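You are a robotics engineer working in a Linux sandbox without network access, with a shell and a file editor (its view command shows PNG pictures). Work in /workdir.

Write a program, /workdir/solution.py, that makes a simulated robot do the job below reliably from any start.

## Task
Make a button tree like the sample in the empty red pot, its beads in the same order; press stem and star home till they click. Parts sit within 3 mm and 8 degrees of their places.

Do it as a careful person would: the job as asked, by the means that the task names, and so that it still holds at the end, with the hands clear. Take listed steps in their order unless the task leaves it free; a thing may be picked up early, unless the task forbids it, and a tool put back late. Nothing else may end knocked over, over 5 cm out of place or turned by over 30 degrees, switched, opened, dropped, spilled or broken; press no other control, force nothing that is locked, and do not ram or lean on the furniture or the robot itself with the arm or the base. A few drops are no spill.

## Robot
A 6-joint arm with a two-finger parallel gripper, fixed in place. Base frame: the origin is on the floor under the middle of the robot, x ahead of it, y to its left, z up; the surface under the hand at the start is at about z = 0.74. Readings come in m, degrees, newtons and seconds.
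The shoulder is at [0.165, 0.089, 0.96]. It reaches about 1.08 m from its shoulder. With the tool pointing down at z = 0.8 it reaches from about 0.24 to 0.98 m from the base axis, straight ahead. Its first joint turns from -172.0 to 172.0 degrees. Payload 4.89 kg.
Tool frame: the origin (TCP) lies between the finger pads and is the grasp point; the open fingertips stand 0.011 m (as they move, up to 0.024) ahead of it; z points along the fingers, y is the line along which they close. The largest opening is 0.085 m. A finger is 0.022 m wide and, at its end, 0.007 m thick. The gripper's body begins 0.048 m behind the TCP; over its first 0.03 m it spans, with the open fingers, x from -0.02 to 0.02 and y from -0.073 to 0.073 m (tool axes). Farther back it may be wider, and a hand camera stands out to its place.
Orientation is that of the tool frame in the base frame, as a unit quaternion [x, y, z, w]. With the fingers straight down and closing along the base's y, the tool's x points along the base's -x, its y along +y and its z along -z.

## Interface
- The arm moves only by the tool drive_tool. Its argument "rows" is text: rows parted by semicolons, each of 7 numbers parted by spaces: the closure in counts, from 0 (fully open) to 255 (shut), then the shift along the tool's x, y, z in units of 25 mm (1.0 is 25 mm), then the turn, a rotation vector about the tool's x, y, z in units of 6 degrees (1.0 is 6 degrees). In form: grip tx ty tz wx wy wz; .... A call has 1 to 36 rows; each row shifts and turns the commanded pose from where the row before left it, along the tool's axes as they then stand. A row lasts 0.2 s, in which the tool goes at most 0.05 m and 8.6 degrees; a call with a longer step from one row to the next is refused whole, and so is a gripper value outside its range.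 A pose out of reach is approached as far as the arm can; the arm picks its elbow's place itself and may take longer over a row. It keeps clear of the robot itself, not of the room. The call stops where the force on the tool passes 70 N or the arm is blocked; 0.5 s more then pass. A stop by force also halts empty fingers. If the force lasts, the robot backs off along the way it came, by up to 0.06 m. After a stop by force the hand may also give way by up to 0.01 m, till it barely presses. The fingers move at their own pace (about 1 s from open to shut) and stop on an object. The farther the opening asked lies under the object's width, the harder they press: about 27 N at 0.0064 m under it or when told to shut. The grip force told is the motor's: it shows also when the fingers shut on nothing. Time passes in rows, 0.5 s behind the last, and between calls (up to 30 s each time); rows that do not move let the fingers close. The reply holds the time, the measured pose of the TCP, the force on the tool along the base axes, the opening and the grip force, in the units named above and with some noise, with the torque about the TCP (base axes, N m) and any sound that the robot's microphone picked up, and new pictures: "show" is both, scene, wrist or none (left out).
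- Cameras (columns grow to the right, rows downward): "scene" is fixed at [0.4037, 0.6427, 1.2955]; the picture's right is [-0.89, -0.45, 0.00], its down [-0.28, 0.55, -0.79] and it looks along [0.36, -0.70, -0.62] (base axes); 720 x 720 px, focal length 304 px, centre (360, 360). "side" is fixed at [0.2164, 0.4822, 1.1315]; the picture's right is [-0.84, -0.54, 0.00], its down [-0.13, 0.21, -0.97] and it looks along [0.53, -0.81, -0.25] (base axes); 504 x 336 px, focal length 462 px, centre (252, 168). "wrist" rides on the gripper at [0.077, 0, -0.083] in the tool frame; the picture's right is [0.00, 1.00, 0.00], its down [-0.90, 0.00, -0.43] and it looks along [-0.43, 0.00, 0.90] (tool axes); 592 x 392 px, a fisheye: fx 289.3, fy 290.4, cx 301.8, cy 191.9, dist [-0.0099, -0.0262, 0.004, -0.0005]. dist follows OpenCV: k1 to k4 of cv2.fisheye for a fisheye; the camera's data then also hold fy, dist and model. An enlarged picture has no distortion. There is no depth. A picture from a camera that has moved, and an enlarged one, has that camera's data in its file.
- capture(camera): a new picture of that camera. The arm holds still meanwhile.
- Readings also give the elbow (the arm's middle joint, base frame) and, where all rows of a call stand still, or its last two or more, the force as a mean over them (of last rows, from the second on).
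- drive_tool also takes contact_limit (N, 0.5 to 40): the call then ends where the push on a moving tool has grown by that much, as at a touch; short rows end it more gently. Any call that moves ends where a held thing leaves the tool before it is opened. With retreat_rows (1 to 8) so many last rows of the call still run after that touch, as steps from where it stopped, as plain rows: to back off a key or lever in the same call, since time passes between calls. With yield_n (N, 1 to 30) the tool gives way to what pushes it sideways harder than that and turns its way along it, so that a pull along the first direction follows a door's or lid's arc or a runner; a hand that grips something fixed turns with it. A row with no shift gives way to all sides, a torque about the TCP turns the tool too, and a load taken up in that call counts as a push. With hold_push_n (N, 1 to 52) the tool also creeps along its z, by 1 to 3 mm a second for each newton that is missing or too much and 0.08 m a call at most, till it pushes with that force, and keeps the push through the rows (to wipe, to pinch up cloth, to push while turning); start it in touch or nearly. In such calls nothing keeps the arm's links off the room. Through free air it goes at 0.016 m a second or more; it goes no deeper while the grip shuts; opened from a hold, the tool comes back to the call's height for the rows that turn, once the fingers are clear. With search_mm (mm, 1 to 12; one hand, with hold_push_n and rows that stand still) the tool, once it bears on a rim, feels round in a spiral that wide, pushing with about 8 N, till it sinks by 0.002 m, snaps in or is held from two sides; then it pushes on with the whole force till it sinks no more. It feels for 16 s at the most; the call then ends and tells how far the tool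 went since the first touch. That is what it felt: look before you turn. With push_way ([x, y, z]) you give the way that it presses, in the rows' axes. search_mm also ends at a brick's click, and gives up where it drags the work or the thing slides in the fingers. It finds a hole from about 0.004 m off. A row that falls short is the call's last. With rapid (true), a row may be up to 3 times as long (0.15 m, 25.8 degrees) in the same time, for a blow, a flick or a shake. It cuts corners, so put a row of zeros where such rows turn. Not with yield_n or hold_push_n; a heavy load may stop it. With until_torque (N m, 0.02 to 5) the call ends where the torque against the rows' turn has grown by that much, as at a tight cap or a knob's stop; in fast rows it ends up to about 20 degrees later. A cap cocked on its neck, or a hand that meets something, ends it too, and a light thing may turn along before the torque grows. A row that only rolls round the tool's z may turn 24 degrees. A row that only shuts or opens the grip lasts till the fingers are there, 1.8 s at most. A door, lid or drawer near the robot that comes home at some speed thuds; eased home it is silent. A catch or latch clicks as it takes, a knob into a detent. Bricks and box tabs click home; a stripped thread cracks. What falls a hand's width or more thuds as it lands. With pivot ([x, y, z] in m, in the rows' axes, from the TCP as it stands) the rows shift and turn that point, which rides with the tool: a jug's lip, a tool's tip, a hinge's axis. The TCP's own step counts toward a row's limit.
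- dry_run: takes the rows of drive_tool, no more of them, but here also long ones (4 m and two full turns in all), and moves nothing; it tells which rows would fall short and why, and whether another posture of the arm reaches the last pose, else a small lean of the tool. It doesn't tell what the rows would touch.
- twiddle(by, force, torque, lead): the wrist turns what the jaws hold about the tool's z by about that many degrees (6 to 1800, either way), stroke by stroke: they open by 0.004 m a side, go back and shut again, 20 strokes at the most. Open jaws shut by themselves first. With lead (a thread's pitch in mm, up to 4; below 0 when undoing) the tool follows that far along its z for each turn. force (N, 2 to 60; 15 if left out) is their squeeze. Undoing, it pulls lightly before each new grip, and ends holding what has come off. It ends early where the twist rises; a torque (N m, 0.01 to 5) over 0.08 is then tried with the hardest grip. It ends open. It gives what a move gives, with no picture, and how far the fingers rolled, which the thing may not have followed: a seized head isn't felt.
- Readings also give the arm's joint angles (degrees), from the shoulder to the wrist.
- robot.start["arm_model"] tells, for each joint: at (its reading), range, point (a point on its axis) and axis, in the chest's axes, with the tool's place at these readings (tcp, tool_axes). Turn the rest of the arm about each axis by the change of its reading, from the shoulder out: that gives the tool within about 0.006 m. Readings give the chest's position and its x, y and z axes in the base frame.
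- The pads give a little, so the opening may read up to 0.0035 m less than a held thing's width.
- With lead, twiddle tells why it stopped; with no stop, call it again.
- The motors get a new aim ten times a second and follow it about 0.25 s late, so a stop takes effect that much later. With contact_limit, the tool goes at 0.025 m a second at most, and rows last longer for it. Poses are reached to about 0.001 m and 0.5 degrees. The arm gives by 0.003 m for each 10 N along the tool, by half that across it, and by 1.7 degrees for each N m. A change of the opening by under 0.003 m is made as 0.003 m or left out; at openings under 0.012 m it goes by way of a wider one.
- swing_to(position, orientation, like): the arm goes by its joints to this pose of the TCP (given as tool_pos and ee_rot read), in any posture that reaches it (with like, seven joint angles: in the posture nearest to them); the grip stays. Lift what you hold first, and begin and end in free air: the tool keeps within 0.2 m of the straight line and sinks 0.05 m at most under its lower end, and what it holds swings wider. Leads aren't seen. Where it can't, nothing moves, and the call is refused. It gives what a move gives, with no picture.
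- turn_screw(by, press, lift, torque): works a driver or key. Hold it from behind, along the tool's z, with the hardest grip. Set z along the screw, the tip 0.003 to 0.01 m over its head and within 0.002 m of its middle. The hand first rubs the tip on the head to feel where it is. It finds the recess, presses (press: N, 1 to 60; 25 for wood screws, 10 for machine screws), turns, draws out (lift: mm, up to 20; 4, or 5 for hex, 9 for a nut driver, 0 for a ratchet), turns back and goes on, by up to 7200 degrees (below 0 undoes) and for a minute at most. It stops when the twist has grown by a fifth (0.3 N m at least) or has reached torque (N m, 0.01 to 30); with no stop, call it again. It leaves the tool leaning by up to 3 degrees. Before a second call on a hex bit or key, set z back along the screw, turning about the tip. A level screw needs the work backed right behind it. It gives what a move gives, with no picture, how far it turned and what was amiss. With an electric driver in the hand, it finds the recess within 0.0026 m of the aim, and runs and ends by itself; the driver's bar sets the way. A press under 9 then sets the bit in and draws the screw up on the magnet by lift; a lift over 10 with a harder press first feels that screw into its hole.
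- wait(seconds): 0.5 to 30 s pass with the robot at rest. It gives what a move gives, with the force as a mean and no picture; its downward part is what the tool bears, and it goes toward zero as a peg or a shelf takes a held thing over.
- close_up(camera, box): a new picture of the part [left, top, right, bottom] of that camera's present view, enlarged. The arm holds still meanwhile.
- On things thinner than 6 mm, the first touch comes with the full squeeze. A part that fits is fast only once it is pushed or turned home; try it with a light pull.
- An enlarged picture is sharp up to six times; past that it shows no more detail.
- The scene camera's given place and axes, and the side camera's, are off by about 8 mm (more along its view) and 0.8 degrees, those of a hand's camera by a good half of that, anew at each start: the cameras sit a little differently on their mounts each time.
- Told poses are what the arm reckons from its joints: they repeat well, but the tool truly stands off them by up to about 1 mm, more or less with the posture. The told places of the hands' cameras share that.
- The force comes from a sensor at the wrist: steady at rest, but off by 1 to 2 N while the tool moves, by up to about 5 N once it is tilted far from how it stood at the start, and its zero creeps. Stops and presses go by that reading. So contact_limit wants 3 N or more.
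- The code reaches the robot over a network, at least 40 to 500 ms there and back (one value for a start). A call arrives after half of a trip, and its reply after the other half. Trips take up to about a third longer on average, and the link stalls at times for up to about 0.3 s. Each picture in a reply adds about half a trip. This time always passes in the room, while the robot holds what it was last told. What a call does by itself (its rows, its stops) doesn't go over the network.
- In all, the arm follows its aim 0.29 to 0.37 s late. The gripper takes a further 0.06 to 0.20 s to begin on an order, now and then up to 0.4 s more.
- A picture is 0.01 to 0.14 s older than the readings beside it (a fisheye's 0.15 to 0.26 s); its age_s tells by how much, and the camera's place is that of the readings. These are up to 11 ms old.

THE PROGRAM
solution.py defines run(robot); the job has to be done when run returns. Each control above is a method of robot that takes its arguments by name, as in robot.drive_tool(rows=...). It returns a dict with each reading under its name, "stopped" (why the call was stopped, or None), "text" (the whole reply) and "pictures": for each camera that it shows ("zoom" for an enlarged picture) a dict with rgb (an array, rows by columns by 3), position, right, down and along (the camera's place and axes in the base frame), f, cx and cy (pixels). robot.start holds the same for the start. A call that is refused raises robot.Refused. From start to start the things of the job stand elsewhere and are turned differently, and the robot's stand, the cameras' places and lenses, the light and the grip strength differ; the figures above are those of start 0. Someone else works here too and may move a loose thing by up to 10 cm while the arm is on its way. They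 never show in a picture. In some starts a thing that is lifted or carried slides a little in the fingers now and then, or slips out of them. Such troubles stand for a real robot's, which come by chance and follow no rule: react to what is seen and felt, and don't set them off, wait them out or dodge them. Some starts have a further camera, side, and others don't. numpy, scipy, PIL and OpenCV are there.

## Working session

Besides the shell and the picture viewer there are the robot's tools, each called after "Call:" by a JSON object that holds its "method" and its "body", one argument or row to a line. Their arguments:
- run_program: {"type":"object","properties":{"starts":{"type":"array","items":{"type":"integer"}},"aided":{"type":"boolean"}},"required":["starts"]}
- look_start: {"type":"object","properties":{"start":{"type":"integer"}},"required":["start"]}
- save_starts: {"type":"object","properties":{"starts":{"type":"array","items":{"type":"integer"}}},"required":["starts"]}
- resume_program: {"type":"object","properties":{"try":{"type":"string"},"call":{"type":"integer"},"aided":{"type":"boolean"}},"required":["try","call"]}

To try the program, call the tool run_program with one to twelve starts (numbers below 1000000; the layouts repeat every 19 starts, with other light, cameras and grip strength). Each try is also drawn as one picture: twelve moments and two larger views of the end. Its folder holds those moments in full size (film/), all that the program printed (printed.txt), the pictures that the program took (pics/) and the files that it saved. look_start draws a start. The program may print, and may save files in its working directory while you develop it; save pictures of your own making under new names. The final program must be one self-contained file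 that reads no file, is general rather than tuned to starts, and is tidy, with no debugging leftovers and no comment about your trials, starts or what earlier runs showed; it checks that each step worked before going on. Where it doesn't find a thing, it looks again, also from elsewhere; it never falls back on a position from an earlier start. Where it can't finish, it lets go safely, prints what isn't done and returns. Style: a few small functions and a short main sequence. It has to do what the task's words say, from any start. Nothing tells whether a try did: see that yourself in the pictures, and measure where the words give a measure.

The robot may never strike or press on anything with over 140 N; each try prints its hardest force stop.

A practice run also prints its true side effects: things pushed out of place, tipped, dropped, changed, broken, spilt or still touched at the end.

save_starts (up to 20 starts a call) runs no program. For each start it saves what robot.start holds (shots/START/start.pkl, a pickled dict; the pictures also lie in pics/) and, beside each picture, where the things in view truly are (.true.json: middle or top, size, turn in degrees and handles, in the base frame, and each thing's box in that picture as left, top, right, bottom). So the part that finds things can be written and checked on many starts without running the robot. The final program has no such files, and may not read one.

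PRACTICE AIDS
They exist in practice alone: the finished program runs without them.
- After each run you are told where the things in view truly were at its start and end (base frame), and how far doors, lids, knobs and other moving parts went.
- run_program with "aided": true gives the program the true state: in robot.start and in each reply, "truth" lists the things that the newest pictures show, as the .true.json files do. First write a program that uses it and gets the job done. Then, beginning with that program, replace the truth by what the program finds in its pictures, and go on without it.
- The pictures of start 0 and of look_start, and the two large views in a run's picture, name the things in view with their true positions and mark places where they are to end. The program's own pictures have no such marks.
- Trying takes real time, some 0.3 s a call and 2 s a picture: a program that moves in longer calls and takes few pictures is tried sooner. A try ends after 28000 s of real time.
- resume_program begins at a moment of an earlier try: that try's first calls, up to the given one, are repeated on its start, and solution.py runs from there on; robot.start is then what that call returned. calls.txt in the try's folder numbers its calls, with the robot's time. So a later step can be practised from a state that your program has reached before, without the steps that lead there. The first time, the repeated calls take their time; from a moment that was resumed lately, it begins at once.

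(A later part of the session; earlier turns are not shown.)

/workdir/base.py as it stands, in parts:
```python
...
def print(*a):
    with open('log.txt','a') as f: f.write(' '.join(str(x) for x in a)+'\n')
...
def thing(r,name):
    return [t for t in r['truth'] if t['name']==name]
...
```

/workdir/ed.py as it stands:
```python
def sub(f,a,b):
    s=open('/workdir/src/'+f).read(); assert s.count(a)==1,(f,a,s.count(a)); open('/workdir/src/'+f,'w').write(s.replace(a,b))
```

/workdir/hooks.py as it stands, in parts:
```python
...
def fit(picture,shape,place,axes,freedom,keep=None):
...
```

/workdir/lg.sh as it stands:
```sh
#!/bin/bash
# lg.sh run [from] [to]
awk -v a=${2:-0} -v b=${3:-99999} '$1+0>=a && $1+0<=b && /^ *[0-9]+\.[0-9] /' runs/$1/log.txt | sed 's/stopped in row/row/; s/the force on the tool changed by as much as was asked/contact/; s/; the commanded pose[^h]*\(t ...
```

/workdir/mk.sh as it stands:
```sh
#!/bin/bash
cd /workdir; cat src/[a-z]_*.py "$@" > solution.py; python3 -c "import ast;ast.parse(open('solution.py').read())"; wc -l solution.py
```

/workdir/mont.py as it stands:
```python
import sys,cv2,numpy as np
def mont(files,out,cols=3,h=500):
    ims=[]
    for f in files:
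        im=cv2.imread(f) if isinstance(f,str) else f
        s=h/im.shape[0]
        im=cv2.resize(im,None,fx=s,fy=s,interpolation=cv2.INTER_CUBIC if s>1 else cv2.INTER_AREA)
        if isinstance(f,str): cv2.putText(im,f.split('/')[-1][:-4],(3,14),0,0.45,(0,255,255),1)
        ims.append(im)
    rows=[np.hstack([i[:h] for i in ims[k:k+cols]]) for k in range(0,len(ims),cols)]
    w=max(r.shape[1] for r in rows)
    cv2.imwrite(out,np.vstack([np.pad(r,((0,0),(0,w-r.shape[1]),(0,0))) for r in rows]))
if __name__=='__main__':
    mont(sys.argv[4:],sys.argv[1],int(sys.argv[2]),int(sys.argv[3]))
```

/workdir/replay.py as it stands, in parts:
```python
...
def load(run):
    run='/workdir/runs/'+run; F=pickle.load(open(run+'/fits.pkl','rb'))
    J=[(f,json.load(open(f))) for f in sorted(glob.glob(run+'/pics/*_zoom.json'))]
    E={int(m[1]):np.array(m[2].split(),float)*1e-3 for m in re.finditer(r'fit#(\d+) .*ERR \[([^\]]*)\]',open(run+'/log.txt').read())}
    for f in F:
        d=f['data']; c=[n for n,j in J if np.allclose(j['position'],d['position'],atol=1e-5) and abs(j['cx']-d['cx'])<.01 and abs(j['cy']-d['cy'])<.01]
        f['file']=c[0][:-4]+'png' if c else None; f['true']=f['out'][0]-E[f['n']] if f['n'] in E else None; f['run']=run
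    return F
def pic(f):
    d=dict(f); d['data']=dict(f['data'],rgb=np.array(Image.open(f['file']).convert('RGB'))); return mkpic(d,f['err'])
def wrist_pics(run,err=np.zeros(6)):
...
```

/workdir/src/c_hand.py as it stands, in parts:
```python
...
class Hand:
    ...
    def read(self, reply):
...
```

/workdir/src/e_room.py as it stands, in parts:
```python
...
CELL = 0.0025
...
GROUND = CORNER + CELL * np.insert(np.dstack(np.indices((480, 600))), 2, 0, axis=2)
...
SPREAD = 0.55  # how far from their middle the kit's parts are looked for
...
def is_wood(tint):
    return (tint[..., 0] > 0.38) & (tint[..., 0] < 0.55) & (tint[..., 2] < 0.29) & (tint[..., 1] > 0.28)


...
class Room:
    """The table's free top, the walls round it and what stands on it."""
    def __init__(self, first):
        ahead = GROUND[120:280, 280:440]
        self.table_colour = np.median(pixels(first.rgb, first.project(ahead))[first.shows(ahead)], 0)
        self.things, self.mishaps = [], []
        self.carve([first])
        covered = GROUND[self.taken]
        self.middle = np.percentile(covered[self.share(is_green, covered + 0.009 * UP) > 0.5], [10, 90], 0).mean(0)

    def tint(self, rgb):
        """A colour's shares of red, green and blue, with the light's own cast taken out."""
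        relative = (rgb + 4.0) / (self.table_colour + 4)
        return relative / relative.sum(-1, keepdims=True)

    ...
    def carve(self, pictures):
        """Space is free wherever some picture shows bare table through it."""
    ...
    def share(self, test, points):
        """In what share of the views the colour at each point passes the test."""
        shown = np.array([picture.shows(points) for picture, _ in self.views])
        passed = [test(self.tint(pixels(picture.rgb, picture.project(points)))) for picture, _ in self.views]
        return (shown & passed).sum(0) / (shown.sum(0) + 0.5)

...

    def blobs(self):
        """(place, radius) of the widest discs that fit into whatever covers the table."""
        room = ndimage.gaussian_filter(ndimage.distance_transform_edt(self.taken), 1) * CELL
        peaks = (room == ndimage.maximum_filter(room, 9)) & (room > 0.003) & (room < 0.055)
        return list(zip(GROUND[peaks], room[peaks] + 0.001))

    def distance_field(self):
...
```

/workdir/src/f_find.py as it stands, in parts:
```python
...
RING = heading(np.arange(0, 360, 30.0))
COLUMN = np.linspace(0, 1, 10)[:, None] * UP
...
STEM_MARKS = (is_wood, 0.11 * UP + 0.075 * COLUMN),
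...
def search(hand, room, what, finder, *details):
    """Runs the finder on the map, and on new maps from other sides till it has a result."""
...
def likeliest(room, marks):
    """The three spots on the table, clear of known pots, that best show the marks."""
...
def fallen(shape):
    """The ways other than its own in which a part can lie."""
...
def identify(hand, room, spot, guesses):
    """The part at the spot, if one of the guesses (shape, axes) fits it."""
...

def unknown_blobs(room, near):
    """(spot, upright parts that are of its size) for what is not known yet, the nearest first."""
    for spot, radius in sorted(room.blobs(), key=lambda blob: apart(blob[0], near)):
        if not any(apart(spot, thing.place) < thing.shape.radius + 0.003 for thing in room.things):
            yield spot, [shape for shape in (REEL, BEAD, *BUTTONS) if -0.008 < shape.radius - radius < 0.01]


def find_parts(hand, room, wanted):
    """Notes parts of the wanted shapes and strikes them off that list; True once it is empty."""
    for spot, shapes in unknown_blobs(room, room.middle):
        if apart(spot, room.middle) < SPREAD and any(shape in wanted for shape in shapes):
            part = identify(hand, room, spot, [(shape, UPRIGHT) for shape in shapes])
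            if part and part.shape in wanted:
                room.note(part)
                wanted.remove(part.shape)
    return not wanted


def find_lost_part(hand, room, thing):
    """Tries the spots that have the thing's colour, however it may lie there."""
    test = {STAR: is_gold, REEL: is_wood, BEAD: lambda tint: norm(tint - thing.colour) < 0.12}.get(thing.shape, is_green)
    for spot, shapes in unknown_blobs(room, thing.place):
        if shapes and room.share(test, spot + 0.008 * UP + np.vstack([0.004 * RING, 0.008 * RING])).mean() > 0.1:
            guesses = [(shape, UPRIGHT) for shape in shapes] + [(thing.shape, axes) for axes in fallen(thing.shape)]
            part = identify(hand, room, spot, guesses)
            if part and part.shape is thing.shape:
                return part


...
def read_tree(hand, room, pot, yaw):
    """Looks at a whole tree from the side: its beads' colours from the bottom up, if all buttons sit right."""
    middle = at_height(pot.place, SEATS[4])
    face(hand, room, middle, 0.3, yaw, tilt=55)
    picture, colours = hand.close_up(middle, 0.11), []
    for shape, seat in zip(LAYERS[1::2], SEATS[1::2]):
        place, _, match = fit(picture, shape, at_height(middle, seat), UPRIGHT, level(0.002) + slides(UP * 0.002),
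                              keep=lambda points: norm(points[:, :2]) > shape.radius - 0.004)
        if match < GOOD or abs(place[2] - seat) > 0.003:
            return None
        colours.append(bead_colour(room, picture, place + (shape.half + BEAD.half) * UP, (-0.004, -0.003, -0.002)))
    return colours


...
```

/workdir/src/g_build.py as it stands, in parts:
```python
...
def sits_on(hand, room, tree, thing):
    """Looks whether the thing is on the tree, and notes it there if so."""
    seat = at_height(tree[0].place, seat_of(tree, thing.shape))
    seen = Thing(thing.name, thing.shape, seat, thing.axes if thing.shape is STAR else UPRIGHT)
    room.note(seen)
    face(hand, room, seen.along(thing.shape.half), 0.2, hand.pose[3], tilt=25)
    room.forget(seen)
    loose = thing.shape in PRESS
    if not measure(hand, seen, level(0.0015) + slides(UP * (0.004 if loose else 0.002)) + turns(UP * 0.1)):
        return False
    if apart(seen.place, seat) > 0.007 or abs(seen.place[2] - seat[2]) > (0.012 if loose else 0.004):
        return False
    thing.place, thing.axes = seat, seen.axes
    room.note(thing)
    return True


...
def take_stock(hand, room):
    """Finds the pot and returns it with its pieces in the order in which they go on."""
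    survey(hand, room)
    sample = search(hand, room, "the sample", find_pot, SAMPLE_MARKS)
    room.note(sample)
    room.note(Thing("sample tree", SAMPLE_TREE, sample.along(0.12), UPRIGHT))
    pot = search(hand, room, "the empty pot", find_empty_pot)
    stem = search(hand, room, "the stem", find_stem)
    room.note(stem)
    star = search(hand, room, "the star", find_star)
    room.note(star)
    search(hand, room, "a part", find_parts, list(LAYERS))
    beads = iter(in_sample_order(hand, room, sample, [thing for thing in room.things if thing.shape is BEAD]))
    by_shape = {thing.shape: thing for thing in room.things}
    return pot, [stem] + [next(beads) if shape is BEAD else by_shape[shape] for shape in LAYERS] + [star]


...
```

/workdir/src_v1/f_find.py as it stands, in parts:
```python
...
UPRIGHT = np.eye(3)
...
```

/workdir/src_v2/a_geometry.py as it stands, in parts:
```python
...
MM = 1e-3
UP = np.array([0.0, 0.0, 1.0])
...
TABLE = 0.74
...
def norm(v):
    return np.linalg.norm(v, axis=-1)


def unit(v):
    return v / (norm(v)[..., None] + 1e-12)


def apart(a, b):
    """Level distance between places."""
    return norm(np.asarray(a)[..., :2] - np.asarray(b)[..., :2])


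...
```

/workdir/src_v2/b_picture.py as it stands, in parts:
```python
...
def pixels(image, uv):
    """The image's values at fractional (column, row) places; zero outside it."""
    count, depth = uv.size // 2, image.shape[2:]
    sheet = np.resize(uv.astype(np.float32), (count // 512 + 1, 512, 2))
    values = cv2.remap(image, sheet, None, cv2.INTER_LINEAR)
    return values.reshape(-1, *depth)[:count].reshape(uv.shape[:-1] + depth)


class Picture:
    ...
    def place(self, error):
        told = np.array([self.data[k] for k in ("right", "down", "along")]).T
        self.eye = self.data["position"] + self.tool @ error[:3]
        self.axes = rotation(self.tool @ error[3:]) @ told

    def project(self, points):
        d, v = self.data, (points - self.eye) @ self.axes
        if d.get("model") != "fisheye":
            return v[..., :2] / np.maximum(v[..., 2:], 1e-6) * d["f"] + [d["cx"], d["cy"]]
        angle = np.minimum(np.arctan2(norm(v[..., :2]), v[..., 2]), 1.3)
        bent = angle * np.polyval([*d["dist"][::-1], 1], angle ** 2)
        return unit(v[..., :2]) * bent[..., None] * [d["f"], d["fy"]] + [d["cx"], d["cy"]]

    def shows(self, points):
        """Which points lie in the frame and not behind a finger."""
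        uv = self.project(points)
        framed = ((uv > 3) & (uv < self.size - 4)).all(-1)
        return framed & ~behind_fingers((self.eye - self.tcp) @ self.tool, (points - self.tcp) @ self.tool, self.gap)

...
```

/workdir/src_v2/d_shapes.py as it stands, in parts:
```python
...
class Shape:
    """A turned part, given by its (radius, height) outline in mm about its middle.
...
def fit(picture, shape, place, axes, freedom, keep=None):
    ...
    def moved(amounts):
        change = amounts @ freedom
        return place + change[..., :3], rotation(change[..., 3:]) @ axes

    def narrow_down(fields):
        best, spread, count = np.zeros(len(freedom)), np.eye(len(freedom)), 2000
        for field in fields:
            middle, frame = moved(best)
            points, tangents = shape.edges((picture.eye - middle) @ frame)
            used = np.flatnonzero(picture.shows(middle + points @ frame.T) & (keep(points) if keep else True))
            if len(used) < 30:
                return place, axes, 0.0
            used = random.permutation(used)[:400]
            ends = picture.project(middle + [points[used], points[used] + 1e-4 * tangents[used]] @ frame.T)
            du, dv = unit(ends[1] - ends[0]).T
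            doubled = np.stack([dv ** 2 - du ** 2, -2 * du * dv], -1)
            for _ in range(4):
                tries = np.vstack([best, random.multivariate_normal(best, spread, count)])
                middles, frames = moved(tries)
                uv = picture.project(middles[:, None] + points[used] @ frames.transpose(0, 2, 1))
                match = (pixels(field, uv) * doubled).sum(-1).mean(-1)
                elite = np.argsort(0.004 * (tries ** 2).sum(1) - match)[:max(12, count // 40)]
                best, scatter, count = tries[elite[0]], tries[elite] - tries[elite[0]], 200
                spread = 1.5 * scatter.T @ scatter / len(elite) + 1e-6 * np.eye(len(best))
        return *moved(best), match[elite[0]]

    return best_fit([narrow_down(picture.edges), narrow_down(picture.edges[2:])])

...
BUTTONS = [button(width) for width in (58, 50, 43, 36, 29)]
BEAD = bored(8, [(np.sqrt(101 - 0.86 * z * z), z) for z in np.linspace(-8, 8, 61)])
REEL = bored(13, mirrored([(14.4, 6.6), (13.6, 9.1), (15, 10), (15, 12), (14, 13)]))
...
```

View /workdir/v/m.png

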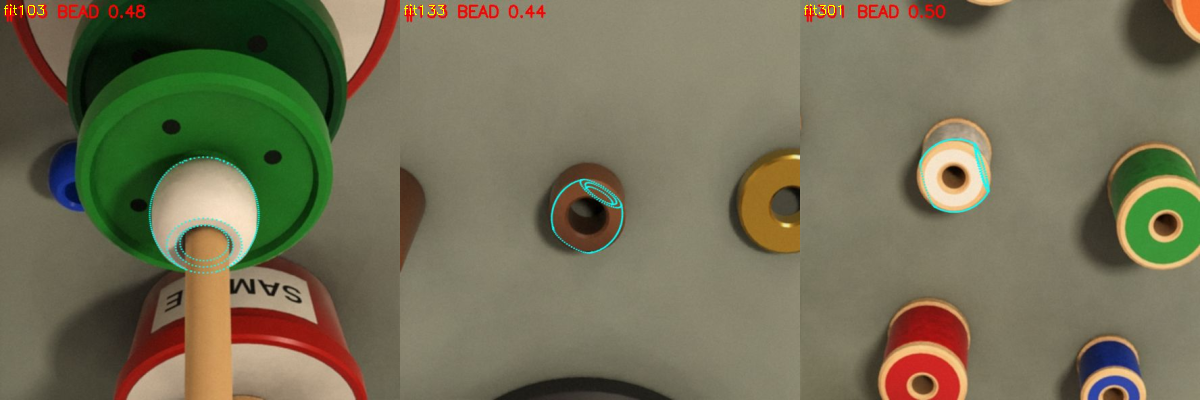

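```bash
cd /workdir && cat > st.py <<'EOF'
import re,glob,sys,numpy as np
np.set_printoptions(precision=1,suppress=True,linewidth=200)
rows=[]
for f in sorted(sum([glob.glob(f'/workdir/runs/{p}*/log.txt') for p in sys.argv[1:]],[])):
    L=open(f).read().split('\n'); st=None; tip=None
    for l in L:
        if ' start_on ' in l and '!!!' not in l: st=0
        m=re.search(r'fit#(\d+) (\w+) m=([\d.]+) at \[([^\]]*)\] moved \[([^\]]*)\] ax \[([^\]]*)\] ERR \[([^\]]*)\] tilt (\d+)',l)
        if m and st is not None:
            a=lambda k:np.array(m[k].split(),float)
            if st==0: tip=a(7); st=1
            else:
                rows.append((f.split('/')[-2],m[1],m[2],float(m[3]),a(5),a(7)-tip*[1,1,0],int(m[8]))); st=None
for sh in ('BEAD','REEL','B','STAR','STEM'):
    R=[r for r in rows if r[2]==sh or (sh=='B' and r[2][1].isdigit())]
    mv=np.array([r[4] for r in R]); er=np.array([r[5] for r in R]); true=mv-er
    print(sh,len(R),'err of fit  mean',er.mean(0),'sd',er.std(0),'max',abs(er).max(0),'| err of prior mean',(-true).mean(0),'sd',true.std(0),'max',abs(true).max(0))
    for r in R:
        if np.hypot(*r[5][:2])>2 or np.linalg.norm((r[4]-r[5]))>2.6: print('    ',r[0],r[1],r[2],r[3],'moved',r[4],'err',r[5],'tilt',r[6])
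EOF
python3 st.py 012 013 017 021
```

```text
BEAD 58 err of fit  mean [-0.8  0.1  0.8] sd [0.7 0.5 0.7] max [2.8 2.  2.2] | err of prior mean [-0.   0.3 -0.1] sd [0.7 0.8 0.6] max [2.5 2.1 3.3]
     012_start3 122 BEAD 0.67 moved [-0.8 -0.1  1.4] err [-0.5  2.   1.7] tilt 0
     013_start5 219 BEAD 0.67 moved [0.8 1.8 0.4] err [-1.7  0.   0.7] tilt 0
     013_start5 290 BEAD 0.71 moved [-1.1  2.4  0.7] err [-2.1  1.1  1.2] tilt 0
     017_start13 97 BEAD 0.71 moved [-1.6 -0.3  1.7] err [-1.9  0.8  1.6] tilt 0
     017_start13 105 BEAD 0.6 moved [-2.5 -0.3  2.3] err [-2.1  0.5  2.2] tilt 0
     017_start9 114 BEAD 0.73 moved [-1.5 -1.3  4.4] err [-0.2  0.   1.1] tilt 0
     021_start13 102 BEAD 0.64 moved [-3.1 -0.6  2.2] err [-2.8  0.4  1.5] tilt 0
REEL 17 err of fit  mean [-21.6   1.8  -5.8] sd [74.4  9.4 14.7] max [314.5  39.   46. ] | err of prior mean [-21.5   2.   -5.6] sd [74.1  9.5 14.8] max [314.   39.3  46. ]
     013_start8 98 REEL 0.18 moved [-0.5 -0.3  0. ] err [-314.5   39.   -46. ] tilt 0
     013_start8 119 REEL 0.17 moved [-4.5  0.2  0. ] err [-55.9  -5.5 -46. ] tilt 0
B 63 err of fit  mean [ 3.9 -1.9  2. ] sd [27.5 19.2 12.1] max [212.8 115.3  68.2] | err of prior mean [ 3.8 -1.8  2.7] sd [28.1 19.1 13. ] max [216.  109.7  72.5]
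     013_start7 81 B58 0.18 moved [ 9.2 -5.6  0. ] err [ -21.2 -115.3   -0.5] tilt 0
     013_start8 115 B50 0.75 moved [ 0.1 -0.8 -4.6] err [ 1.3  0.2 -1.9] tilt 1
     017_start10 98 B58 0.07 moved [-3.2 -1.4 -3.3] err [212.8  63.2  68.2] tilt 0
     017_start10 147 B58 0.11 moved [-1.   4.3 -5.9] err [ 54.7 -78.2  66.6] tilt 180
     017_start9 110 B36 0.76 moved [-0.5 -0.4  4.2] err [ 0.6 -0.2 -0.1] tilt 0
     021_start15 99 B43 0.15 moved [-1.9 -0.7 -7.7] err [-1.8 -0.4 17.8] tilt 0
STAR 10 err of fit  mean [ 0.2 -0.2 -0. ] sd [0.8 0.4 0.9] max [2.  1.  1.9] | err of prior mean [1.2 0.2 0.8] sd [1.1 0.9 1.8] max [4.1 1.6 4.7]
     017_start9 126 STAR 0.59 moved [-2.1 -0.9 -3.8] err [ 2.  -0.4 -1.9] tilt 0
     021_start10 143 STAR 0.61 moved [-0.8 -0.8 -5.2] err [ 0.7  0.1 -0.5] tilt 0
     021_start14 144 STAR 0.62 moved [-0.8 -1.3 -2.6] err [-0.6 -0.5  0.6] tilt 0
STEM 21 err of fit  mean [-13.6  17.9   8.2] sd [45.4 55.5 28.2] max [166.1 204.4  95. ] | err of prior mean [-15.1  16.5   8.8] sd [49.9 51.  28. ] max [205.8 189.4  95. ]
     013_start6 76 STEM 0.23 moved [-18.4  15.    0. ] err [-139.7  204.4   95. ] tilt 90
     013_start8 78 STEM 0.26 moved [39.7 15.3  0. ] err [-166.1  171.8   95. ] tilt 90
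     013_start8 86 STEM 0.68 moved [6.1 3.1 2.2] err [1.4 1.  0.3] tilt 6
     017_start9 78 STEM 0.74 moved [-0.7 -0.5 -1. ] err [ 1.9  2.  -0.8] tilt 0
     021_start10 80 STEM 0.64 moved [ 1.2 -0.9 -1.8] err [ 2.2 -0.3 -1.8] tilt 0
     021_start10 82 STEM 0.63 moved [-0.4 -0.   0. ] err [ 1.7 -0.6 -1.6] tilt 0
```

```bash
cd /workdir && python3 - <<'EOF'
from ed import sub
sub('d_shapes.py','''        return *moved(best), match[elite[0]]

''','''        return *moved(tempered(best)), match[elite[0]]

    def tempered(amounts):
        """Apparent size tells distance only roughly, so along the line of sight the expected place counts too."""
        doubt = np.r_[place - picture.eye, 0, 0, 0] * 0.15 * MM / max(shape.radius, shape.half)
        way = np.linalg.lstsq(freedom.T, doubt, rcond=None)[0]
        return amounts - np.allclose(way @ freedom, doubt) * way * (way @ amounts) / (way @ way + 1)

''')
sub('d_shapes.py','np.sqrt(101 - 0.86 * z * z)','np.sqrt(102 - 0.86 * z * z)')
sub('e_room.py','''        self.things, self.mishaps = [], []
''','''        self.things, self.mishaps = [], []
        self.clutter = None  # what covered the table, apart from the kit, when the work began
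''')
sub('e_room.py','''    def blobs(self):
        """(place, radius) of the widest discs that fit into whatever covers the table."""
        room = ndimage.gaussian_filter(ndimage.distance_transform_edt(self.taken), 1) * CELL
        peaks = (room == ndimage.maximum_filter(room, 9)) & (room > 0.003) & (room < 0.055)
        return list(zip(GROUND[peaks], room[peaks] + 0.001))
''','''    def unexplained(self, margin):
        """What covers the table farther than `margin` from all known things."""
        return self.taken & np.all([apart(GROUND, thing.place) > thing.shape.radius + margin for thing in self.things], 0)
''')
sub('f_find.py','''def unknown_blobs(room, near):
    """(spot, upright parts that are of its size) for what is not known yet, the nearest first."""
    for spot, radius in sorted(room.blobs(), key=lambda blob: apart(blob[0], near)):
''','''def unknown_blobs(room, covered, near):
    """(spot, upright parts that are of its size) for the round patches that are not known yet, the nearest first."""
    inside = ndimage.gaussian_filter(ndimage.distance_transform_edt(covered), 1) * CELL
    peaks = (inside == ndimage.maximum_filter(inside, 9)) & (inside > 0.003)
    for spot, radius in sorted(zip(GROUND[peaks], inside[peaks] + 0.001), key=lambda blob: apart(blob[0], near)):
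''')
sub('f_find.py','unknown_blobs(room, room.middle)','unknown_blobs(room, room.taken, room.middle)')
sub('f_find.py','''    """Tries the spots that have the thing's colour, however it may lie there."""''','''    """Tries the newly covered spots that have the thing's colour, however it may lie there."""''')
sub('f_find.py','''    for spot, shapes in unknown_blobs(room, thing.place):
        if shapes and room.share(test, spot + 0.008 * UP + np.vstack([0.004 * RING, 0.008 * RING])).mean() > 0.1:
            guesses = [(shape, UPRIGHT) for shape in shapes] + [(thing.shape, axes) for axes in fallen(thing.shape)]
            part = identify(hand, room, spot, guesses)
            if part and part.shape is thing.shape:
                return part
''','''    for spot, shapes in unknown_blobs(room, room.unexplained(0) & ~room.clutter, thing.place):
        if room.share(test, spot + 0.008 * UP + np.vstack([0.004 * RING, 0.008 * RING])).mean() > 0.1:
            guesses = [(shape, UPRIGHT) for shape in {*shapes, thing.shape}]
            part = identify(hand, room, spot, guesses + [(thing.shape, axes) for axes in fallen(thing.shape)])
            if part and part.shape is thing.shape and (part.shape is not BEAD or test(part.colour)):
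                return part
''')
sub('f_find.py','abs(place[2] - seat) > 0.003','abs(place[2] - seat) > 0.005')
sub('g_build.py','''    beads = iter(in_sample''','''    room.clutter = room.unexplained(0.01)
    beads = iter(in_sample''')
sub('g_build.py','(0.012 if loose else 0.004)','(0.012 if loose else 0.006)')
EOF
./mk.sh hooks.py
cat > t15.py <<'EOF'
from replay import *
# replay in-hand / on-tree bead fits with the present fit()
for run in sys.argv[1:]:
    F=load(run); out=[]
    for i,f in enumerate(F):
        if f['shape']=='BEAD' and len(f['freedom'])==5 and f['file'] and F[i-1]['shape']=='STEM':
            p,R,m=fit(pic(f),BEAD,f['place'],f['axes'],f['freedom'])
            bias=(F[i-1]['out'][0]-F[i-1]['true'])*[1,1,0]
            print(run,f['n'],'old',((f['out'][0]-f['true']-bias)*1e3).round(1),'new',((p-f['true']-bias)*1e3).round(1),round(f['out'][2],2),round(m,2))
EOF
python3 t15.py 021_start13 017_start13 013_start5 017_start9
```

```text
1296 solution.py
021_start13 94 old [-0.5 -0.1  1. ] new [-0.1 -0.1  0.5] 0.68 0.64
021_start13 102 old [-2.8  0.4  1.5] new [-1.5  0.4  0.3] 0.64 0.62
017_start13 97 old [-1.9  0.8  1.6] new [-1.1  0.8  0.5] 0.71 0.68
017_start13 105 old [-2.1  0.5  2.2] new [-1.   0.5  0.9] 0.6 0.57
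013_start5 135 old [-1.4  0.4  0.8] new [-0.7  0.4 -0.1] 0.72 0.65
013_start5 219 old [-1.7  0.   0.7] new [-1.6  0.   0.6] 0.67 0.65
013_start5 290 old [-2.1  1.1  1.2] new [-1.2  0.8  0.1] 0.71 0.68
017_start9 90 old [-0.6  0.3  2. ] new [0.  0.7 0.8] 0.64 0.58
017_start9 98 old [-0.6  0.2  1.1] new [ 0.   0.8 -0. ] 0.7 0.65
017_start9 106 old [-0.9 -1.2  0.7] new [-0.4 -0.6  0. ] 0.75 0.72
017_start9 114 old [-0.2  0.   1.1] new [ 0.7  0.8 -0.4] 0.73 0.69
017_start9 122 old [-1.  -0.5  1.7] new [-0.4 -0.   0.8] 0.7 0.64
```

```bash
cd /workdir && cat > t16.py <<'EOF'
from replay import *
S=[]
for run in ('021_start13','017_start9','021_start16','021_start14'):
    F=load(run)
    for i,f in enumerate(F):
        if f['shape']=='BEAD' and f['file'] and f['out'][2]>0.55 and f['gap']<0.05 and norm(f['out'][0]-f['tcp'])<0.08: S.append((pic(f),f))
S=S[::2]; print(len(S),[len(f['freedom']) for _,f in S])
def mk(R,Re,h,hr,ch,cd):
    hole=[(hr,cd-h),(hr+ch,-h)]
    out=[(np.sqrt(R*R-(R*R-Re*Re)*(z/h)**2),z) for z in np.linspace(-h,h,61)]
    return Shape(hole+out+[(r,-z) for r,z in hole[::-1]]+hole)
def score(x):
    sh=mk(*x); r=[fit(p,sh,f['out'][0],f['out'][1],np.array(f['freedom'])*0.3) for p,f in S]
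    return np.mean([a[2] for a in r]), np.mean([(a[0]-f['place'])@unit(f['place']-p.eye) for a,(p,f) in zip(r,S) if len(f['freedom'])==5])*1e3
x=np.array([10.05,6.78,8,4.4,0.8,0.8]); b=score(x); print(x,b)
for step in (0.2,0.1):
  for k in (0,1,3,4,5):
    for s in (1,-1):
        ok=False
        while True:
            y=x.copy(); y[k]+=s*step*(0.5 if k==0 else 1); c=score(y)
            if c[0]>b[0]+0.001: x,b,ok=y,c,True; print(x,np.round(b,3),flush=True)
            else: break
        if ok: break
EOF
timeout 550 python3 t16.py
```

```text
17 [3, 5, 5, 5, 5, 5, 5, 5, 5, 5, 5, 5, 5, 5, 5, 5, 5]
[10.05  6.78  8.    4.4   0.8   0.8 ] (np.float64(0.6882375284713563), np.float64(-1.8174514614545267))
[10.15  6.78  8.    4.4   0.8   0.8 ] [ 0.7 -1.8]
[10.25  6.78  8.    4.4   0.8   0.8 ] [ 0.712 -1.779]
[10.35  6.78  8.    4.4   0.8   0.8 ] [ 0.715 -1.752]
[10.4   6.78  8.    4.4   0.8   0.8 ] [ 0.716 -1.741]
```

```bash
cd /workdir && python3 - <<'EOF'
from ed import sub
sub('d_shapes.py','np.sqrt(102 - 0.86 * z * z)','np.sqrt(106 - 0.94 * z * z)')
EOF
python3 t15.py 021_start13 017_start13 013_start5 017_start9; ./mk.sh hooks.py
```

```text
021_start13 94 old [-0.5 -0.1  1. ] new [-0.  -0.1  0.6] 0.68 0.72
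021_start13 102 old [-2.8  0.4  1.5] new [-1.8  0.4  0.5] 0.64 0.66
017_start13 97 old [-1.9  0.8  1.6] new [-1.   0.8  0.6] 0.71 0.74
017_start13 105 old [-2.1  0.5  2.2] new [-0.7  0.5  0.8] 0.6 0.66
013_start5 135 old [-1.4  0.4  0.8] new [-0.8  0.4  0.2] 0.72 0.71
013_start5 219 old [-1.7  0.   0.7] new [-1.7 -0.   0.7] 0.67 0.71
013_start5 290 old [-2.1  1.1  1.2] new [-1.1  0.8  0.1] 0.71 0.73
017_start9 90 old [-0.6  0.3  2. ] new [0.1 0.7 0.9] 0.64 0.69
017_start9 98 old [-0.6  0.2  1.1] new [ 0.2  0.8 -0. ] 0.7 0.73
017_start9 106 old [-0.9 -1.2  0.7] new [-0.3 -0.5 -0. ] 0.75 0.76
017_start9 114 old [-0.2  0.   1.1] new [ 0.8  0.9 -0.4] 0.73 0.78
017_start9 122 old [-1.  -0.5  1.7] new [-0.3  0.1  0.7] 0.7 0.76
1296 solution.py
```

Call:
{"method": "run_program", "body": {
  "starts": [13,17,18,0,2,5],
  "aided": true
}}

```text
start 13: the program ran to its end; ended at 727 s after 314 calls; force stops 0; side effects: none; picture: runs/022_start13/film.png
truly, at the start (base frame, m): empty tree pot middle [0.748, -0.157, 0.763], turned -4.0 degrees; trunk reel middle [0.881, 0.019, 0.753], turned -82.0 degrees; largest tree button middle [0.652, -0.448, 0.745], turned -107.0 degrees; barrel bead middle [0.549, -0.22, 0.748], turned 43.0 degrees; large tree button middle [0.526, -0.38, 0.745], turned -73.0 degrees; barrel bead middle [0.792, -0.39, 0.748], turned 70.0 degrees; medium tree button middle [0.82, -0.045, 0.745], turned -173.0 degrees; barrel bead middle [0.831, -0.196, 0.748], turned 167.0 degrees; small tree button middle [0.568, -0.137, 0.744], turned -70.0 degrees; barrel bead middle [0.696, -0.272, 0.748], turned -87.0 degrees; smallest tree button middle [0.754, -0.032, 0.744], turned 57.0 degrees; barrel bead middle [0.64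, -0.165, 0.748], turned -169.0 degrees; tree stem middle [0.831, -0.29, 0.839], turned -104.0 degrees; tree star middle [0.781, -0.278, 0.786], turned -104.0 degrees; stem holder middle [0.806, -0.284, 0.757], turned -104.0 degrees
truly, at the end (base frame, m): empty tree pot middle [0.748, -0.157, 0.763], turned -4.0 degrees; trunk reel middle [0.747, -0.158, 0.799], turned -90.0 degrees; largest tree button middle [0.748, -0.157, 0.816], turned -36.0 degrees; barrel bead middle [0.748, -0.158, 0.829], turned 31.0 degrees; large tree button middle [0.748, -0.157, 0.841], turned -65.0 degrees; barrel bead middle [0.748, -0.158, 0.853], turned 112.0 degrees; medium tree button middle [0.748, -0.158, 0.866], turned -172.0 degrees; barrel bead middle [0.748, -0.158, 0.878], turned 81.0 degrees; small tree button middle [0.748, -0.158, 0.891], turned -69.0 degrees; barrel bead middle [0.748, -0.158, 0.903], turned -85.0 degrees; smallest tree button middle [0.748, -0.158, 0.916], turned 59.0 degrees; barrel bead middle [0.748, -0.158, 0.928], turned -149.0 degrees; tree stem middle [0.748, -0.158, 0.855], turned -104.0 degrees; tree star middle [0.748, -0.158, 0.958], turned 180.0 degrees
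The tree is done.

start 17: the program ran to its end; ended at 751 s after 331 calls; force stops 0; side effects: none; picture: runs/022_start17/film.png
truly, at the start (base frame, m): empty tree pot middle [0.802, -0.097, 0.763], turned 8.0 degrees; trunk reel middle [0.651, -0.033, 0.753], turned -58.0 degrees; largest tree button middle [0.949, -0.4, 0.745], turned -155.0 degrees; barrel bead middle [0.924, -0.102, 0.748], turned -37.0 degrees; large tree button middle [0.779, -0.208, 0.745], turned 80.0 degrees; barrel bead middle [0.615, -0.244, 0.748], turned 116.0 degrees; medium tree button middle [0.909, 0.035, 0.745], turned -26.0 degrees; barrel bead middle [0.644, -0.091, 0.748], turned -27.0 degrees; small tree button middle [0.912, -0.292, 0.744], turned 136.0 degrees; barrel bead middle [0.843, -0.232, 0.748], turned 85.0 degrees; smallest tree button middle [0.559, -0.107, 0.744], turned -49.0 degrees; barrel bead middle [0.736, 0.03, 0.748], turned 49.0 degrees; tree stem middle [0.827, -0.317, 0.839], turned -91.0 degrees; tree star middle [0.775, -0.316, 0.786], turned -91.0 degrees; large turntable middle [0.71, 0.168, 0.757], turned -65.0 degrees
truly, at the end (base frame, m): empty tree pot middle [0.802, -0.097, 0.763], turned 8.0 degrees; trunk reel middle [0.802, -0.097, 0.799], turned -85.0 degrees; largest tree button middle [0.802, -0.097, 0.816], turned -97.0 degrees; barrel bead middle [0.802, -0.097, 0.829], turned -67.0 degrees; large tree button middle [0.802, -0.097, 0.841], turned 83.0 degrees; barrel bead middle [0.802, -0.097, 0.853], turned 126.0 degrees; medium tree button middle [0.802, -0.097, 0.866], turned -46.0 degrees; barrel bead middle [0.802, -0.097, 0.878], turned -25.0 degrees; small tree button middle [0.802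, -0.097, 0.891], turned 138.0 degrees; barrel bead middle [0.802, -0.098, 0.903], turned 84.0 degrees; smallest tree button middle [0.802, -0.098, 0.916], turned -38.0 degrees; barrel bead middle [0.803, -0.097, 0.928], turned 59.0 degrees; tree stem middle [0.802, -0.097, 0.855], turned -41.0 degrees; tree star middle [0.802, -0.097, 0.958], turned 0.0 degrees
Once more: the button is not where it was.
The tree is done.

start 18: the program ran to its end; ended at 838 s after 377 calls; force stops 0; side effects: none; picture: runs/022_start18/film.png
truly, at the start (base frame, m): empty tree pot middle [0.861, -0.203, 0.763], turned -154.0 degrees; trunk reel middle [0.972, -0.136, 0.753], turned 140.0 degrees; largest tree button middle [0.636, -0.443, 0.745], turned 41.0 degrees; barrel bead middle [0.918, -0.06, 0.748], turned -56.0 degrees; large tree button middle [0.527, -0.191, 0.745], turned -98.0 degrees; barrel bead middle [0.772, -0.398, 0.748], turned 93.0 degrees; medium tree button middle [0.937, -0.365, 0.745], turned 7.0 degrees; barrel bead middle [0.688, -0.263, 0.748], turned 102.0 degrees; small tree button middle [0.865, -0.494, 0.744], turned 2.0 degrees; barrel bead middle [0.586, -0.231, 0.748], turned -57.0 degrees; smallest tree button middle [0.673, -0.31, 0.744], turned 148.0 degrees; barrel bead middle [0.685, -0.096, 0.748], turned -82.0 degrees; tree stem middle [0.785, -0.461, 0.839], turned -92.0 degrees; tree star middle [0.733, -0.459, 0.786], turned -92.0 degrees; large turntable middle [0.71, 0.068, 0.757], turned -65.0 degrees; long spacer middle [0.65, 0.197, 0.762], turned -90.0 degrees
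truly, at the end (base frame, m): empty tree pot middle [0.815, -0.156, 0.763], turned -156.0 degrees; trunk reel middle [0.972, -0.136, 0.753], turned 140.0 degrees; largest tree button middle [0.636, -0.443, 0.745], turned 41.0 degrees; barrel bead middle [0.918, -0.06, 0.748], turned -56.0 degrees; large tree button middle [0.527, -0.191, 0.745], turned -98.0 degrees; barrel bead middle [0.772, -0.398, 0.748], turned 93.0 degrees; medium tree button middle [0.937, -0.365, 0.745], turned 7.0 degrees; barrel bead middle [0.688, -0.263, 0.748], turned 102.0 degrees; small tree button middle [0.865, -0.494, 0.744], turned 2.0 degrees; barrel bead middle [0.586, -0.231, 0.748], turned -57.0 degrees; smallest tree button middle [0.673, -0.31, 0.744], turned 148.0 degrees; barrel bead middle [0.685, -0.096, 0.748], turned -82.0 degrees; tree stem middle [0.785, -0.461, 0.839], turned -92.0 degrees; tree star middle [0.733, -0.459, 0.786], turned -92.0 degrees
Once more: the stem has shifted.
Once more: the fingers missed the stem.
Once more: the fingers missed the stem.
Once more: the fingers missed the stem.
Once more: the fingers missed the stem.
Once more: the stem has shifted.
Once more: the stem is not where it was.
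Once more: the stem has shifted.
Once more: the fingers missed the stem.
Once more: the fingers missed the stem.
The tree is not done, as the stem could not be put on. 0 of its 13 pieces are on.

start 0: the program ran to its end; ended at 793 s after 312 calls; force stops 0; side effects: none; picture: runs/022_start0/film.png
truly, at the start (base frame, m): empty tree pot middle [0.458, -0.27, 0.763], turned -95.0 degrees; trunk reel middle [0.918, -0.099, 0.753], turned 71.0 degrees; largest tree button middle [0.811, -0.508, 0.745], turned -101.0 degrees; barrel bead middle [0.763, -0.288, 0.748], turned -88.0 degrees; large tree button middle [0.565, -0.267, 0.745], turned 176.0 degrees; barrel bead middle [0.855, -0.1, 0.748], turned 87.0 degrees; medium tree button middle [0.799, -0.412, 0.745], turned -127.0 degrees; barrel bead middle [0.8, -0.225, 0.748], turned 86.0 degrees; small tree button middle [0.593, -0.438, 0.744], turned -26.0 degrees; barrel bead middle [0.678, -0.302, 0.748], turned 147.0 degrees; smallest tree button middle [0.871, -0.379, 0.744], turned -79.0 degrees; barrel bead middle [0.908, -0.168, 0.748], turned 126.0 degrees; tree stem middle [0.721, -0.377, 0.839], turned -54.0 degrees; tree star middle [0.678, -0.408, 0.786], turned -54.0 degrees; stem holder middle [0.699, -0.392, 0.757], turned -54.0 degrees
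truly, at the end (base frame, m): empty tree pot middle [0.458, -0.27, 0.763], turned -95.0 degrees; trunk reel middle [0.458, -0.27, 0.799], turned 91.0 degrees; largest tree button middle [0.458, -0.27, 0.816], turned -54.0 degrees; barrel bead middle [0.458, -0.27, 0.829], turned -86.0 degrees; large tree button middle [0.458, -0.27, 0.841], turned 136.0 degrees; barrel bead middle [0.459, -0.27, 0.853], turned 81.0 degrees; medium tree button middle [0.459, -0.27, 0.866], turned -128.0 degrees; barrel bead middle [0.459, -0.27, 0.878], turned 83.0 degrees; small tree button middle [0.459, -0.27, 0.891], turned -25.0 degrees; barrel bead middle [0.459, -0.27, 0.903], turned 145.0 degrees; smallest tree button middle [0.459, -0.27, 0.916], turned -79.0 degrees; barrel bead middle [0.459, -0.27, 0.928], turned 158.0 degrees; tree stem middle [0.458, -0.27, 0.855], turned -52.0 degrees; tree star middle [0.459, -0.27, 0.958], turned 0.0 degrees
The tree is done.

start 2: the program ran to its end; ended at 727 s after 310 calls; force stops 0; side effects: none; picture: runs/022_start2/film.png
truly, at the start (base frame, m): empty tree pot middle [0.825, -0.311, 0.763], turned 112.0 degrees; trunk reel middle [0.713, -0.087, 0.753], turned -24.0 degrees; largest tree button middle [0.888, -0.047, 0.745], turned 69.0 degrees; barrel bead middle [0.88, -0.188, 0.748], turned -22.0 degrees; large tree button middle [0.497, -0.404, 0.745], turned -73.0 degrees; barrel bead middle [0.661, -0.345, 0.748], turned -23.0 degrees; medium tree button middle [0.576, -0.24, 0.745], turned 103.0 degrees; barrel bead middle [0.839, -0.201, 0.748], turned -143.0 degrees; small tree button middle [0.702, -0.192, 0.744], turned 15.0 degrees; barrel bead middle [0.482, -0.198, 0.748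], turned -34.0 degrees; smallest tree button middle [0.652, -0.532, 0.744], turned -26.0 degrees; barrel bead middle [0.782, -0.162, 0.748], turned 46.0 degrees; tree stem middle [0.809, -0.459, 0.839], turned -104.0 degrees; tree star middle [0.758, -0.447, 0.786], turned -104.0 degrees
truly, at the end (base frame, m): empty tree pot middle [0.825, -0.311, 0.763], turned 112.0 degrees; trunk reel middle [0.825, -0.311, 0.799], turned -15.0 degrees; largest tree button middle [0.825, -0.311, 0.816], turned 60.0 degrees; barrel bead middle [0.825, -0.311, 0.829], turned -38.0 degrees; large tree button middle [0.825, -0.311, 0.841], turned -69.0 degrees; barrel bead middle [0.825, -0.311, 0.853], turned -17.0 degrees; medium tree button middle [0.825, -0.311, 0.866], turned 102.0 degrees; barrel bead middle [0.826, -0.311, 0.878], turned -160.0 degrees; small tree button middle [0.826, -0.311, 0.891], turned 17.0 degrees; barrel bead middle [0.825, -0.311, 0.903], turned -36.0 degrees; smallest tree button middle [0.825, -0.311, 0.916], turned 62.0 degrees; barrel bead middle [0.826, -0.311, 0.928], turned 43.0 degrees; tree stem middle [0.826, -0.311, 0.855], turned -35.0 degrees; tree star middle [0.825, -0.311, 0.958], turned 0.0 degrees
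The tree is done.

start 5: the program ran to its end; ended at 800 s after 333 calls; force stops 0; side effects: none; picture: runs/022_start5/film.png
truly, at the start (base frame, m): empty tree pot middle [0.804, -0.139, 0.763], turned -11.0 degrees; trunk reel middle [0.602, -0.156, 0.753], turned 129.0 degrees; largest tree button middle [0.46, -0.359, 0.745], turned 19.0 degrees; barrel bead middle [0.527, -0.102, 0.748], turned -7.0 degrees; large tree button middle [0.56, -0.322, 0.745], turned -170.0 degrees; barrel bead middle [0.647, -0.533, 0.748], turned -120.0 degrees; medium tree button middle [0.71, -0.27, 0.745], turned -125.0 degrees; barrel bead middle [0.796, -0.323, 0.748], turned -36.0 degrees; small tree button middle [0.369, -0.343, 0.744], turned -71.0 degrees; barrel bead middle [0.514, -0.198, 0.748], turned -52.0 degrees; smallest tree button middle [0.69, -0.483, 0.744], turned -92.0 degrees; barrel bead middle [0.63, -0.322, 0.748], turned -132.0 degrees; tree stem middle [0.816, -0.445, 0.839], turned -107.0 degrees; tree star middle [0.766, -0.429, 0.786], turned -107.0 degrees; long spacer middle [0.55, 0.147, 0.762], turned -90.0 degrees; short spacer middle [0.55, 0.206, 0.748], turned -90.0 degrees
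truly, at the end (base frame, m): empty tree pot middle [0.804, -0.139, 0.763], turned -11.0 degrees; trunk reel middle [0.804, -0.139, 0.799], turned 126.0 degrees; largest tree button middle [0.804, -0.139, 0.816], turned 23.0 degrees; barrel bead middle [0.804, -0.14, 0.829], turned 10.0 degrees; large tree button middle [0.804, -0.139, 0.841], turned -173.0 degrees; barrel bead middle [0.804, -0.139, 0.853], turned -67.0 degrees; medium tree button middle [0.804, -0.14, 0.866], turned -127.0 degrees; barrel bead middle [0.804, -0.139, 0.878], turned -40.0 degrees; small tree button middle [0.804, -0.139, 0.891], turned -72.0 degrees; barrel bead middle [0.804, -0.14, 0.903], turned -53.0 degrees; smallest tree button middle [0.804, -0.139, 0.916], turned -99.0 degrees; barrel bead middle [0.805, -0.139, 0.928], turned -132.0 degrees; tree stem middle [0.804, -0.14, 0.855], turned -108.0 degrees; tree star middle [0.804, -0.14, 0.958], turned 180.0 degrees; long spacer middle [0.55, 0.147, 0.762], turned -90.0 degrees; large turntable middle [0.61, 0.018, 0.757], turned -65.0 degrees
Once more: the button slipped out.
The tree is done.
```

```bash
cd /workdir && ./lg.sh 022_start18 0 330 | grep -E "STEM|Failed|add |stop|calibrate|find_" | cut -c1-150 | head -24; python3 mont.py v/m.png 4 380 $(./lg.sh 022_start18 0 330 | grep "STEM" | grep -v "m=0.0" | head -4 | sed 's/.*fit#\([0-9]*\).*/\1/' | xargs printf "runs/022_start18/fit%03d.jpg ")
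```

```text
 32.5 calibrate ('pot', ([ 0.8533, -0.1963, 0.763 ])) call 16
 85.1 calibrate ('pot', ([ 0.8071, -0.1492, 0.763 ])) call 38
 127.3 fit#16 STEM m=0.29 at [0.7414 0.0329 0.839 ] moved [5.9 0.9 0. ] ax [0. 0.] ERR [-43.6 493.9 0. ] tilt 0
 131.1 fit#17 STEM m=0.40 at [0.8838 0.0823 0.839 ] moved [-11.2 2.3 0. ] ax [0. 0.] ERR [ 98.8 543.3 0. ] tilt 0
 206.2 add ('stem', ([0.8838, 0.0823, 0.839 ])) call 82
 213.6 fit#83 STEM m=0.33 at [0.8878 0.0761 0.839 ] moved [ 4. -6.2 0. ] ax [0. 0.] ERR [102.8 537.1 0. ] tilt 0
 213.6 !!! pick Failed: the stem has shifted
 217.8 fit#84 STEM m=0.31 at [0.8898 0.0733 0.839 ] moved [ 2. -2.8 0. ] ax [0. 0.] ERR [104.8 534.3 0. ] tilt 0
 228.5 !!! pick Failed: the fingers missed the stem
 232.7 fit#85 STEM m=0.17 at [ 0.8145 -0.1563 0.8573] moved [ 1. -1.5 2.3] ax [0. 0.] ERR [ 29.5 304.7 18.3] tilt 0
 232.7 find_again ('stem', ([0.8898, 0.0733, 0.839 ])) call 95
 257.7 fit#86 STEM m=0.25 at [0.7331 0.037 0.839 ] moved [18.7 -3.6 0. ] ax [0. 0.] ERR [-51.9 498. 0. ] tilt 0
 260.8 fit#87 STEM m=0.24 at [0.6197 0.0477 0.839 ] moved [-26.3 4.7 0. ] ax [0. 0.] ERR [-165.3 508.7 0. ] tilt 0
 265.1 fit#88 STEM m=0.42 at [0.8887 0.08 0.839 ] moved [-19.6 6.7 0. ] ax [0. 0.] ERR [103.7 541. -0. ] tilt 0
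 270.0 fit#89 STEM m=0.35 at [0.8894 0.0816 0.839 ] moved [0.7 1.6 0. ] ax [0. 0.] ERR [104.4 542.6 -0. ] tilt 0
 280.8 !!! pick Failed: the fingers missed the stem
 285.0 fit#90 STEM m=0.22 at [ 0.8133 -0.1573 0.8613] moved [-0.3 -2.5 6.3] ax [0. 0.] ERR [ 28.3 303.7 22.3] tilt 0
 285.0 find_again ('stem', ([0.8894, 0.0816, 0.839 ])) call 121
 310.5 fit#91 STEM m=0.22 at [0.6327 0.0267 0.839 ] moved [-12.7 -14.9 0. ] ax [0. 0.] ERR [-152.3 487.7 0. ] tilt 0
 313.6 fit#92 STEM m=0.32 at [0.7333 0.0347 0.839 ] moved [18.3 -1.1 0. ] ax [0. 0.] ERR [-51.7 495.7 -0. ] tilt 0
 317.5 fit#93 STEM m=0.41 at [0.888 0.0788 0.839 ] moved [-18.6 8. 0. ] ax [0. 0.] ERR [103. 539.8 -0. ] tilt 0
 322.3 fit#94 STEM m=0.35 at [0.8893 0.0808 0.839 ] moved [1.2 2. 0. ] ax [0. 0.] ERR [104.3 541.8 -0. ] tilt 0
```

View /workdir/v/m.png

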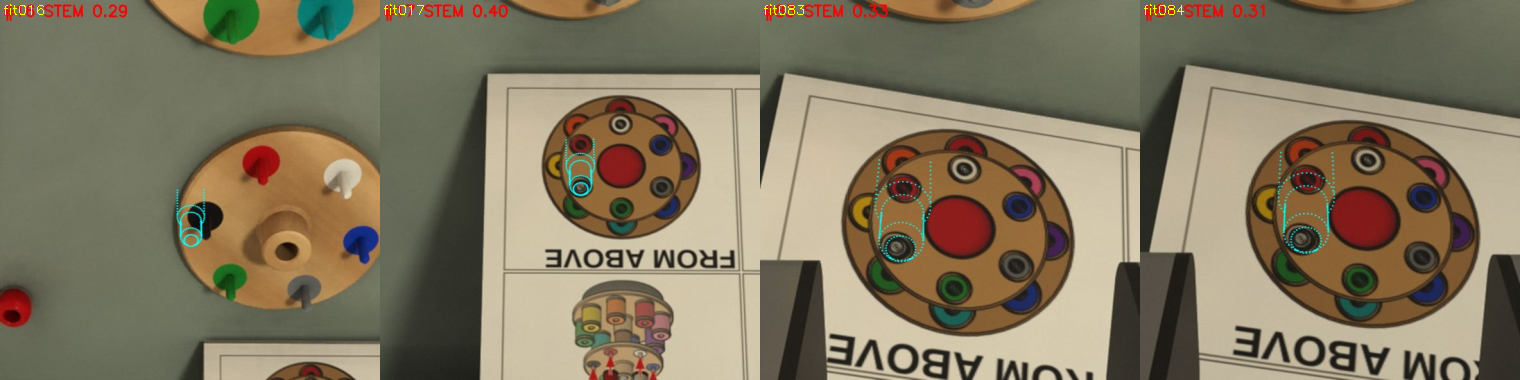

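```bash
cd /workdir && cat > t17.py <<'EOF'
from replay import *
run=sys.argv[1]; W=wrist_pics(run); print(len(W))
true=np.array([0.785,-0.461,TABLE])
room=Room(W[1] if len(sys.argv)>2 else W[0]); print(room.middle,room.table_colour)
ims=[]
for k in (1,6):
    room.carve(W[k:k+5])
    col=true+0.02*UP+0.17*COLUMN
    for p,_ in room.views:
        t=room.tint(pixels(p.rgb,p.project(col))); print(p.shows(col).astype(int),is_wood(t).astype(int),t[5].round(2))
        im=p.rgb[:,:,::-1].copy()
        for u,v in p.project(col[[0,-1]]): cv2.circle(im,(int(u),int(v)),8,(255,255,0),1)
        ims.append(im)
    spots=GROUND[room.taken & (apart(GROUND, room.middle) < SPREAD)]
    sc=np.prod([room.share(test, spots[:, None] + offsets).mean(1) for test, offsets in STEM_MARKS], 0)
    print('true',sc[apart(spots,true)<0.015].max() if (apart(spots,true)<0.015).any() else None,'max',sc.max(),spots[sc.argmax()],[s.round(3) for s in likeliest(room,STEM_MARKS)])
cv2.imwrite('v/m.png',cv2.resize(np.vstack([np.hstack(ims[:3]),np.hstack(ims[5:8])]),None,fx=.9,fy=.9))
EOF
ls runs/022_start18/pics | head -4; python3 t17.py 022_start18
```

```text
000_scene.json
000_scene.png
000_side.json
000_side.png
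67
[ 0.81   -0.3213  0.74  ] [135. 135. 111.]
[1 1 1 1 1 1 1 1 1 1] [1 1 0 0 0 0 0 0 0 0] [0.34 0.33 0.33]
[1 1 1 1 1 1 1 1 1 1] [1 1 0 0 0 0 0 0 0 0] [0.33 0.33 0.35]
[1 1 1 1 1 1 1 1 1 1] [1 1 1 1 0 0 0 0 0 0] [0.37 0.33 0.3 ]
[1 1 1 1 1 1 1 1 1 1] [1 1 0 0 0 0 0 0 0 0] [0.36 0.35 0.29]
[1 1 1 1 1 1 1 1 1 1] [1 1 1 1 1 1 1 1 0 0] [0.38 0.34 0.28]
true 0.14545454545454545 max 0.5777777777777778 [0.6425 0.05   0.74  ] [array([0.645, 0.052, 0.74 ]), array([0.714, 0.067, 0.74 ]), array([0.91, 0.09, 0.74])]
[1 1 1 1 1 1 1 1 1 1] [1 1 0 0 0 0 0 0 0 0] [0.33 0.32 0.35]
[1 1 1 1 1 1 1 1 1 1] [1 1 0 0 0 0 0 0 0 0] [0.33 0.33 0.34]
[1 1 1 1 1 1 1 1 1 1] [1 1 0 0 0 0 0 0 0 0] [0.37 0.34 0.3 ]
[1 1 1 1 1 1 1 1 1 1] [1 1 1 1 1 0 0 1 1 0] [0.38 0.34 0.28]
[1 1 1 1 1 1 1 1 1 1] [1 1 1 1 0 0 0 0 0 0] [0.36 0.33 0.31]
true 0.14545454545454545 max 0.4666666666666667 [0.73 0.03 0.74] [array([0.73 , 0.034, 0.74 ]), array([ 1.048, -0.282,  0.74 ]), array([0.668, 0.032, 0.74 ])]
```

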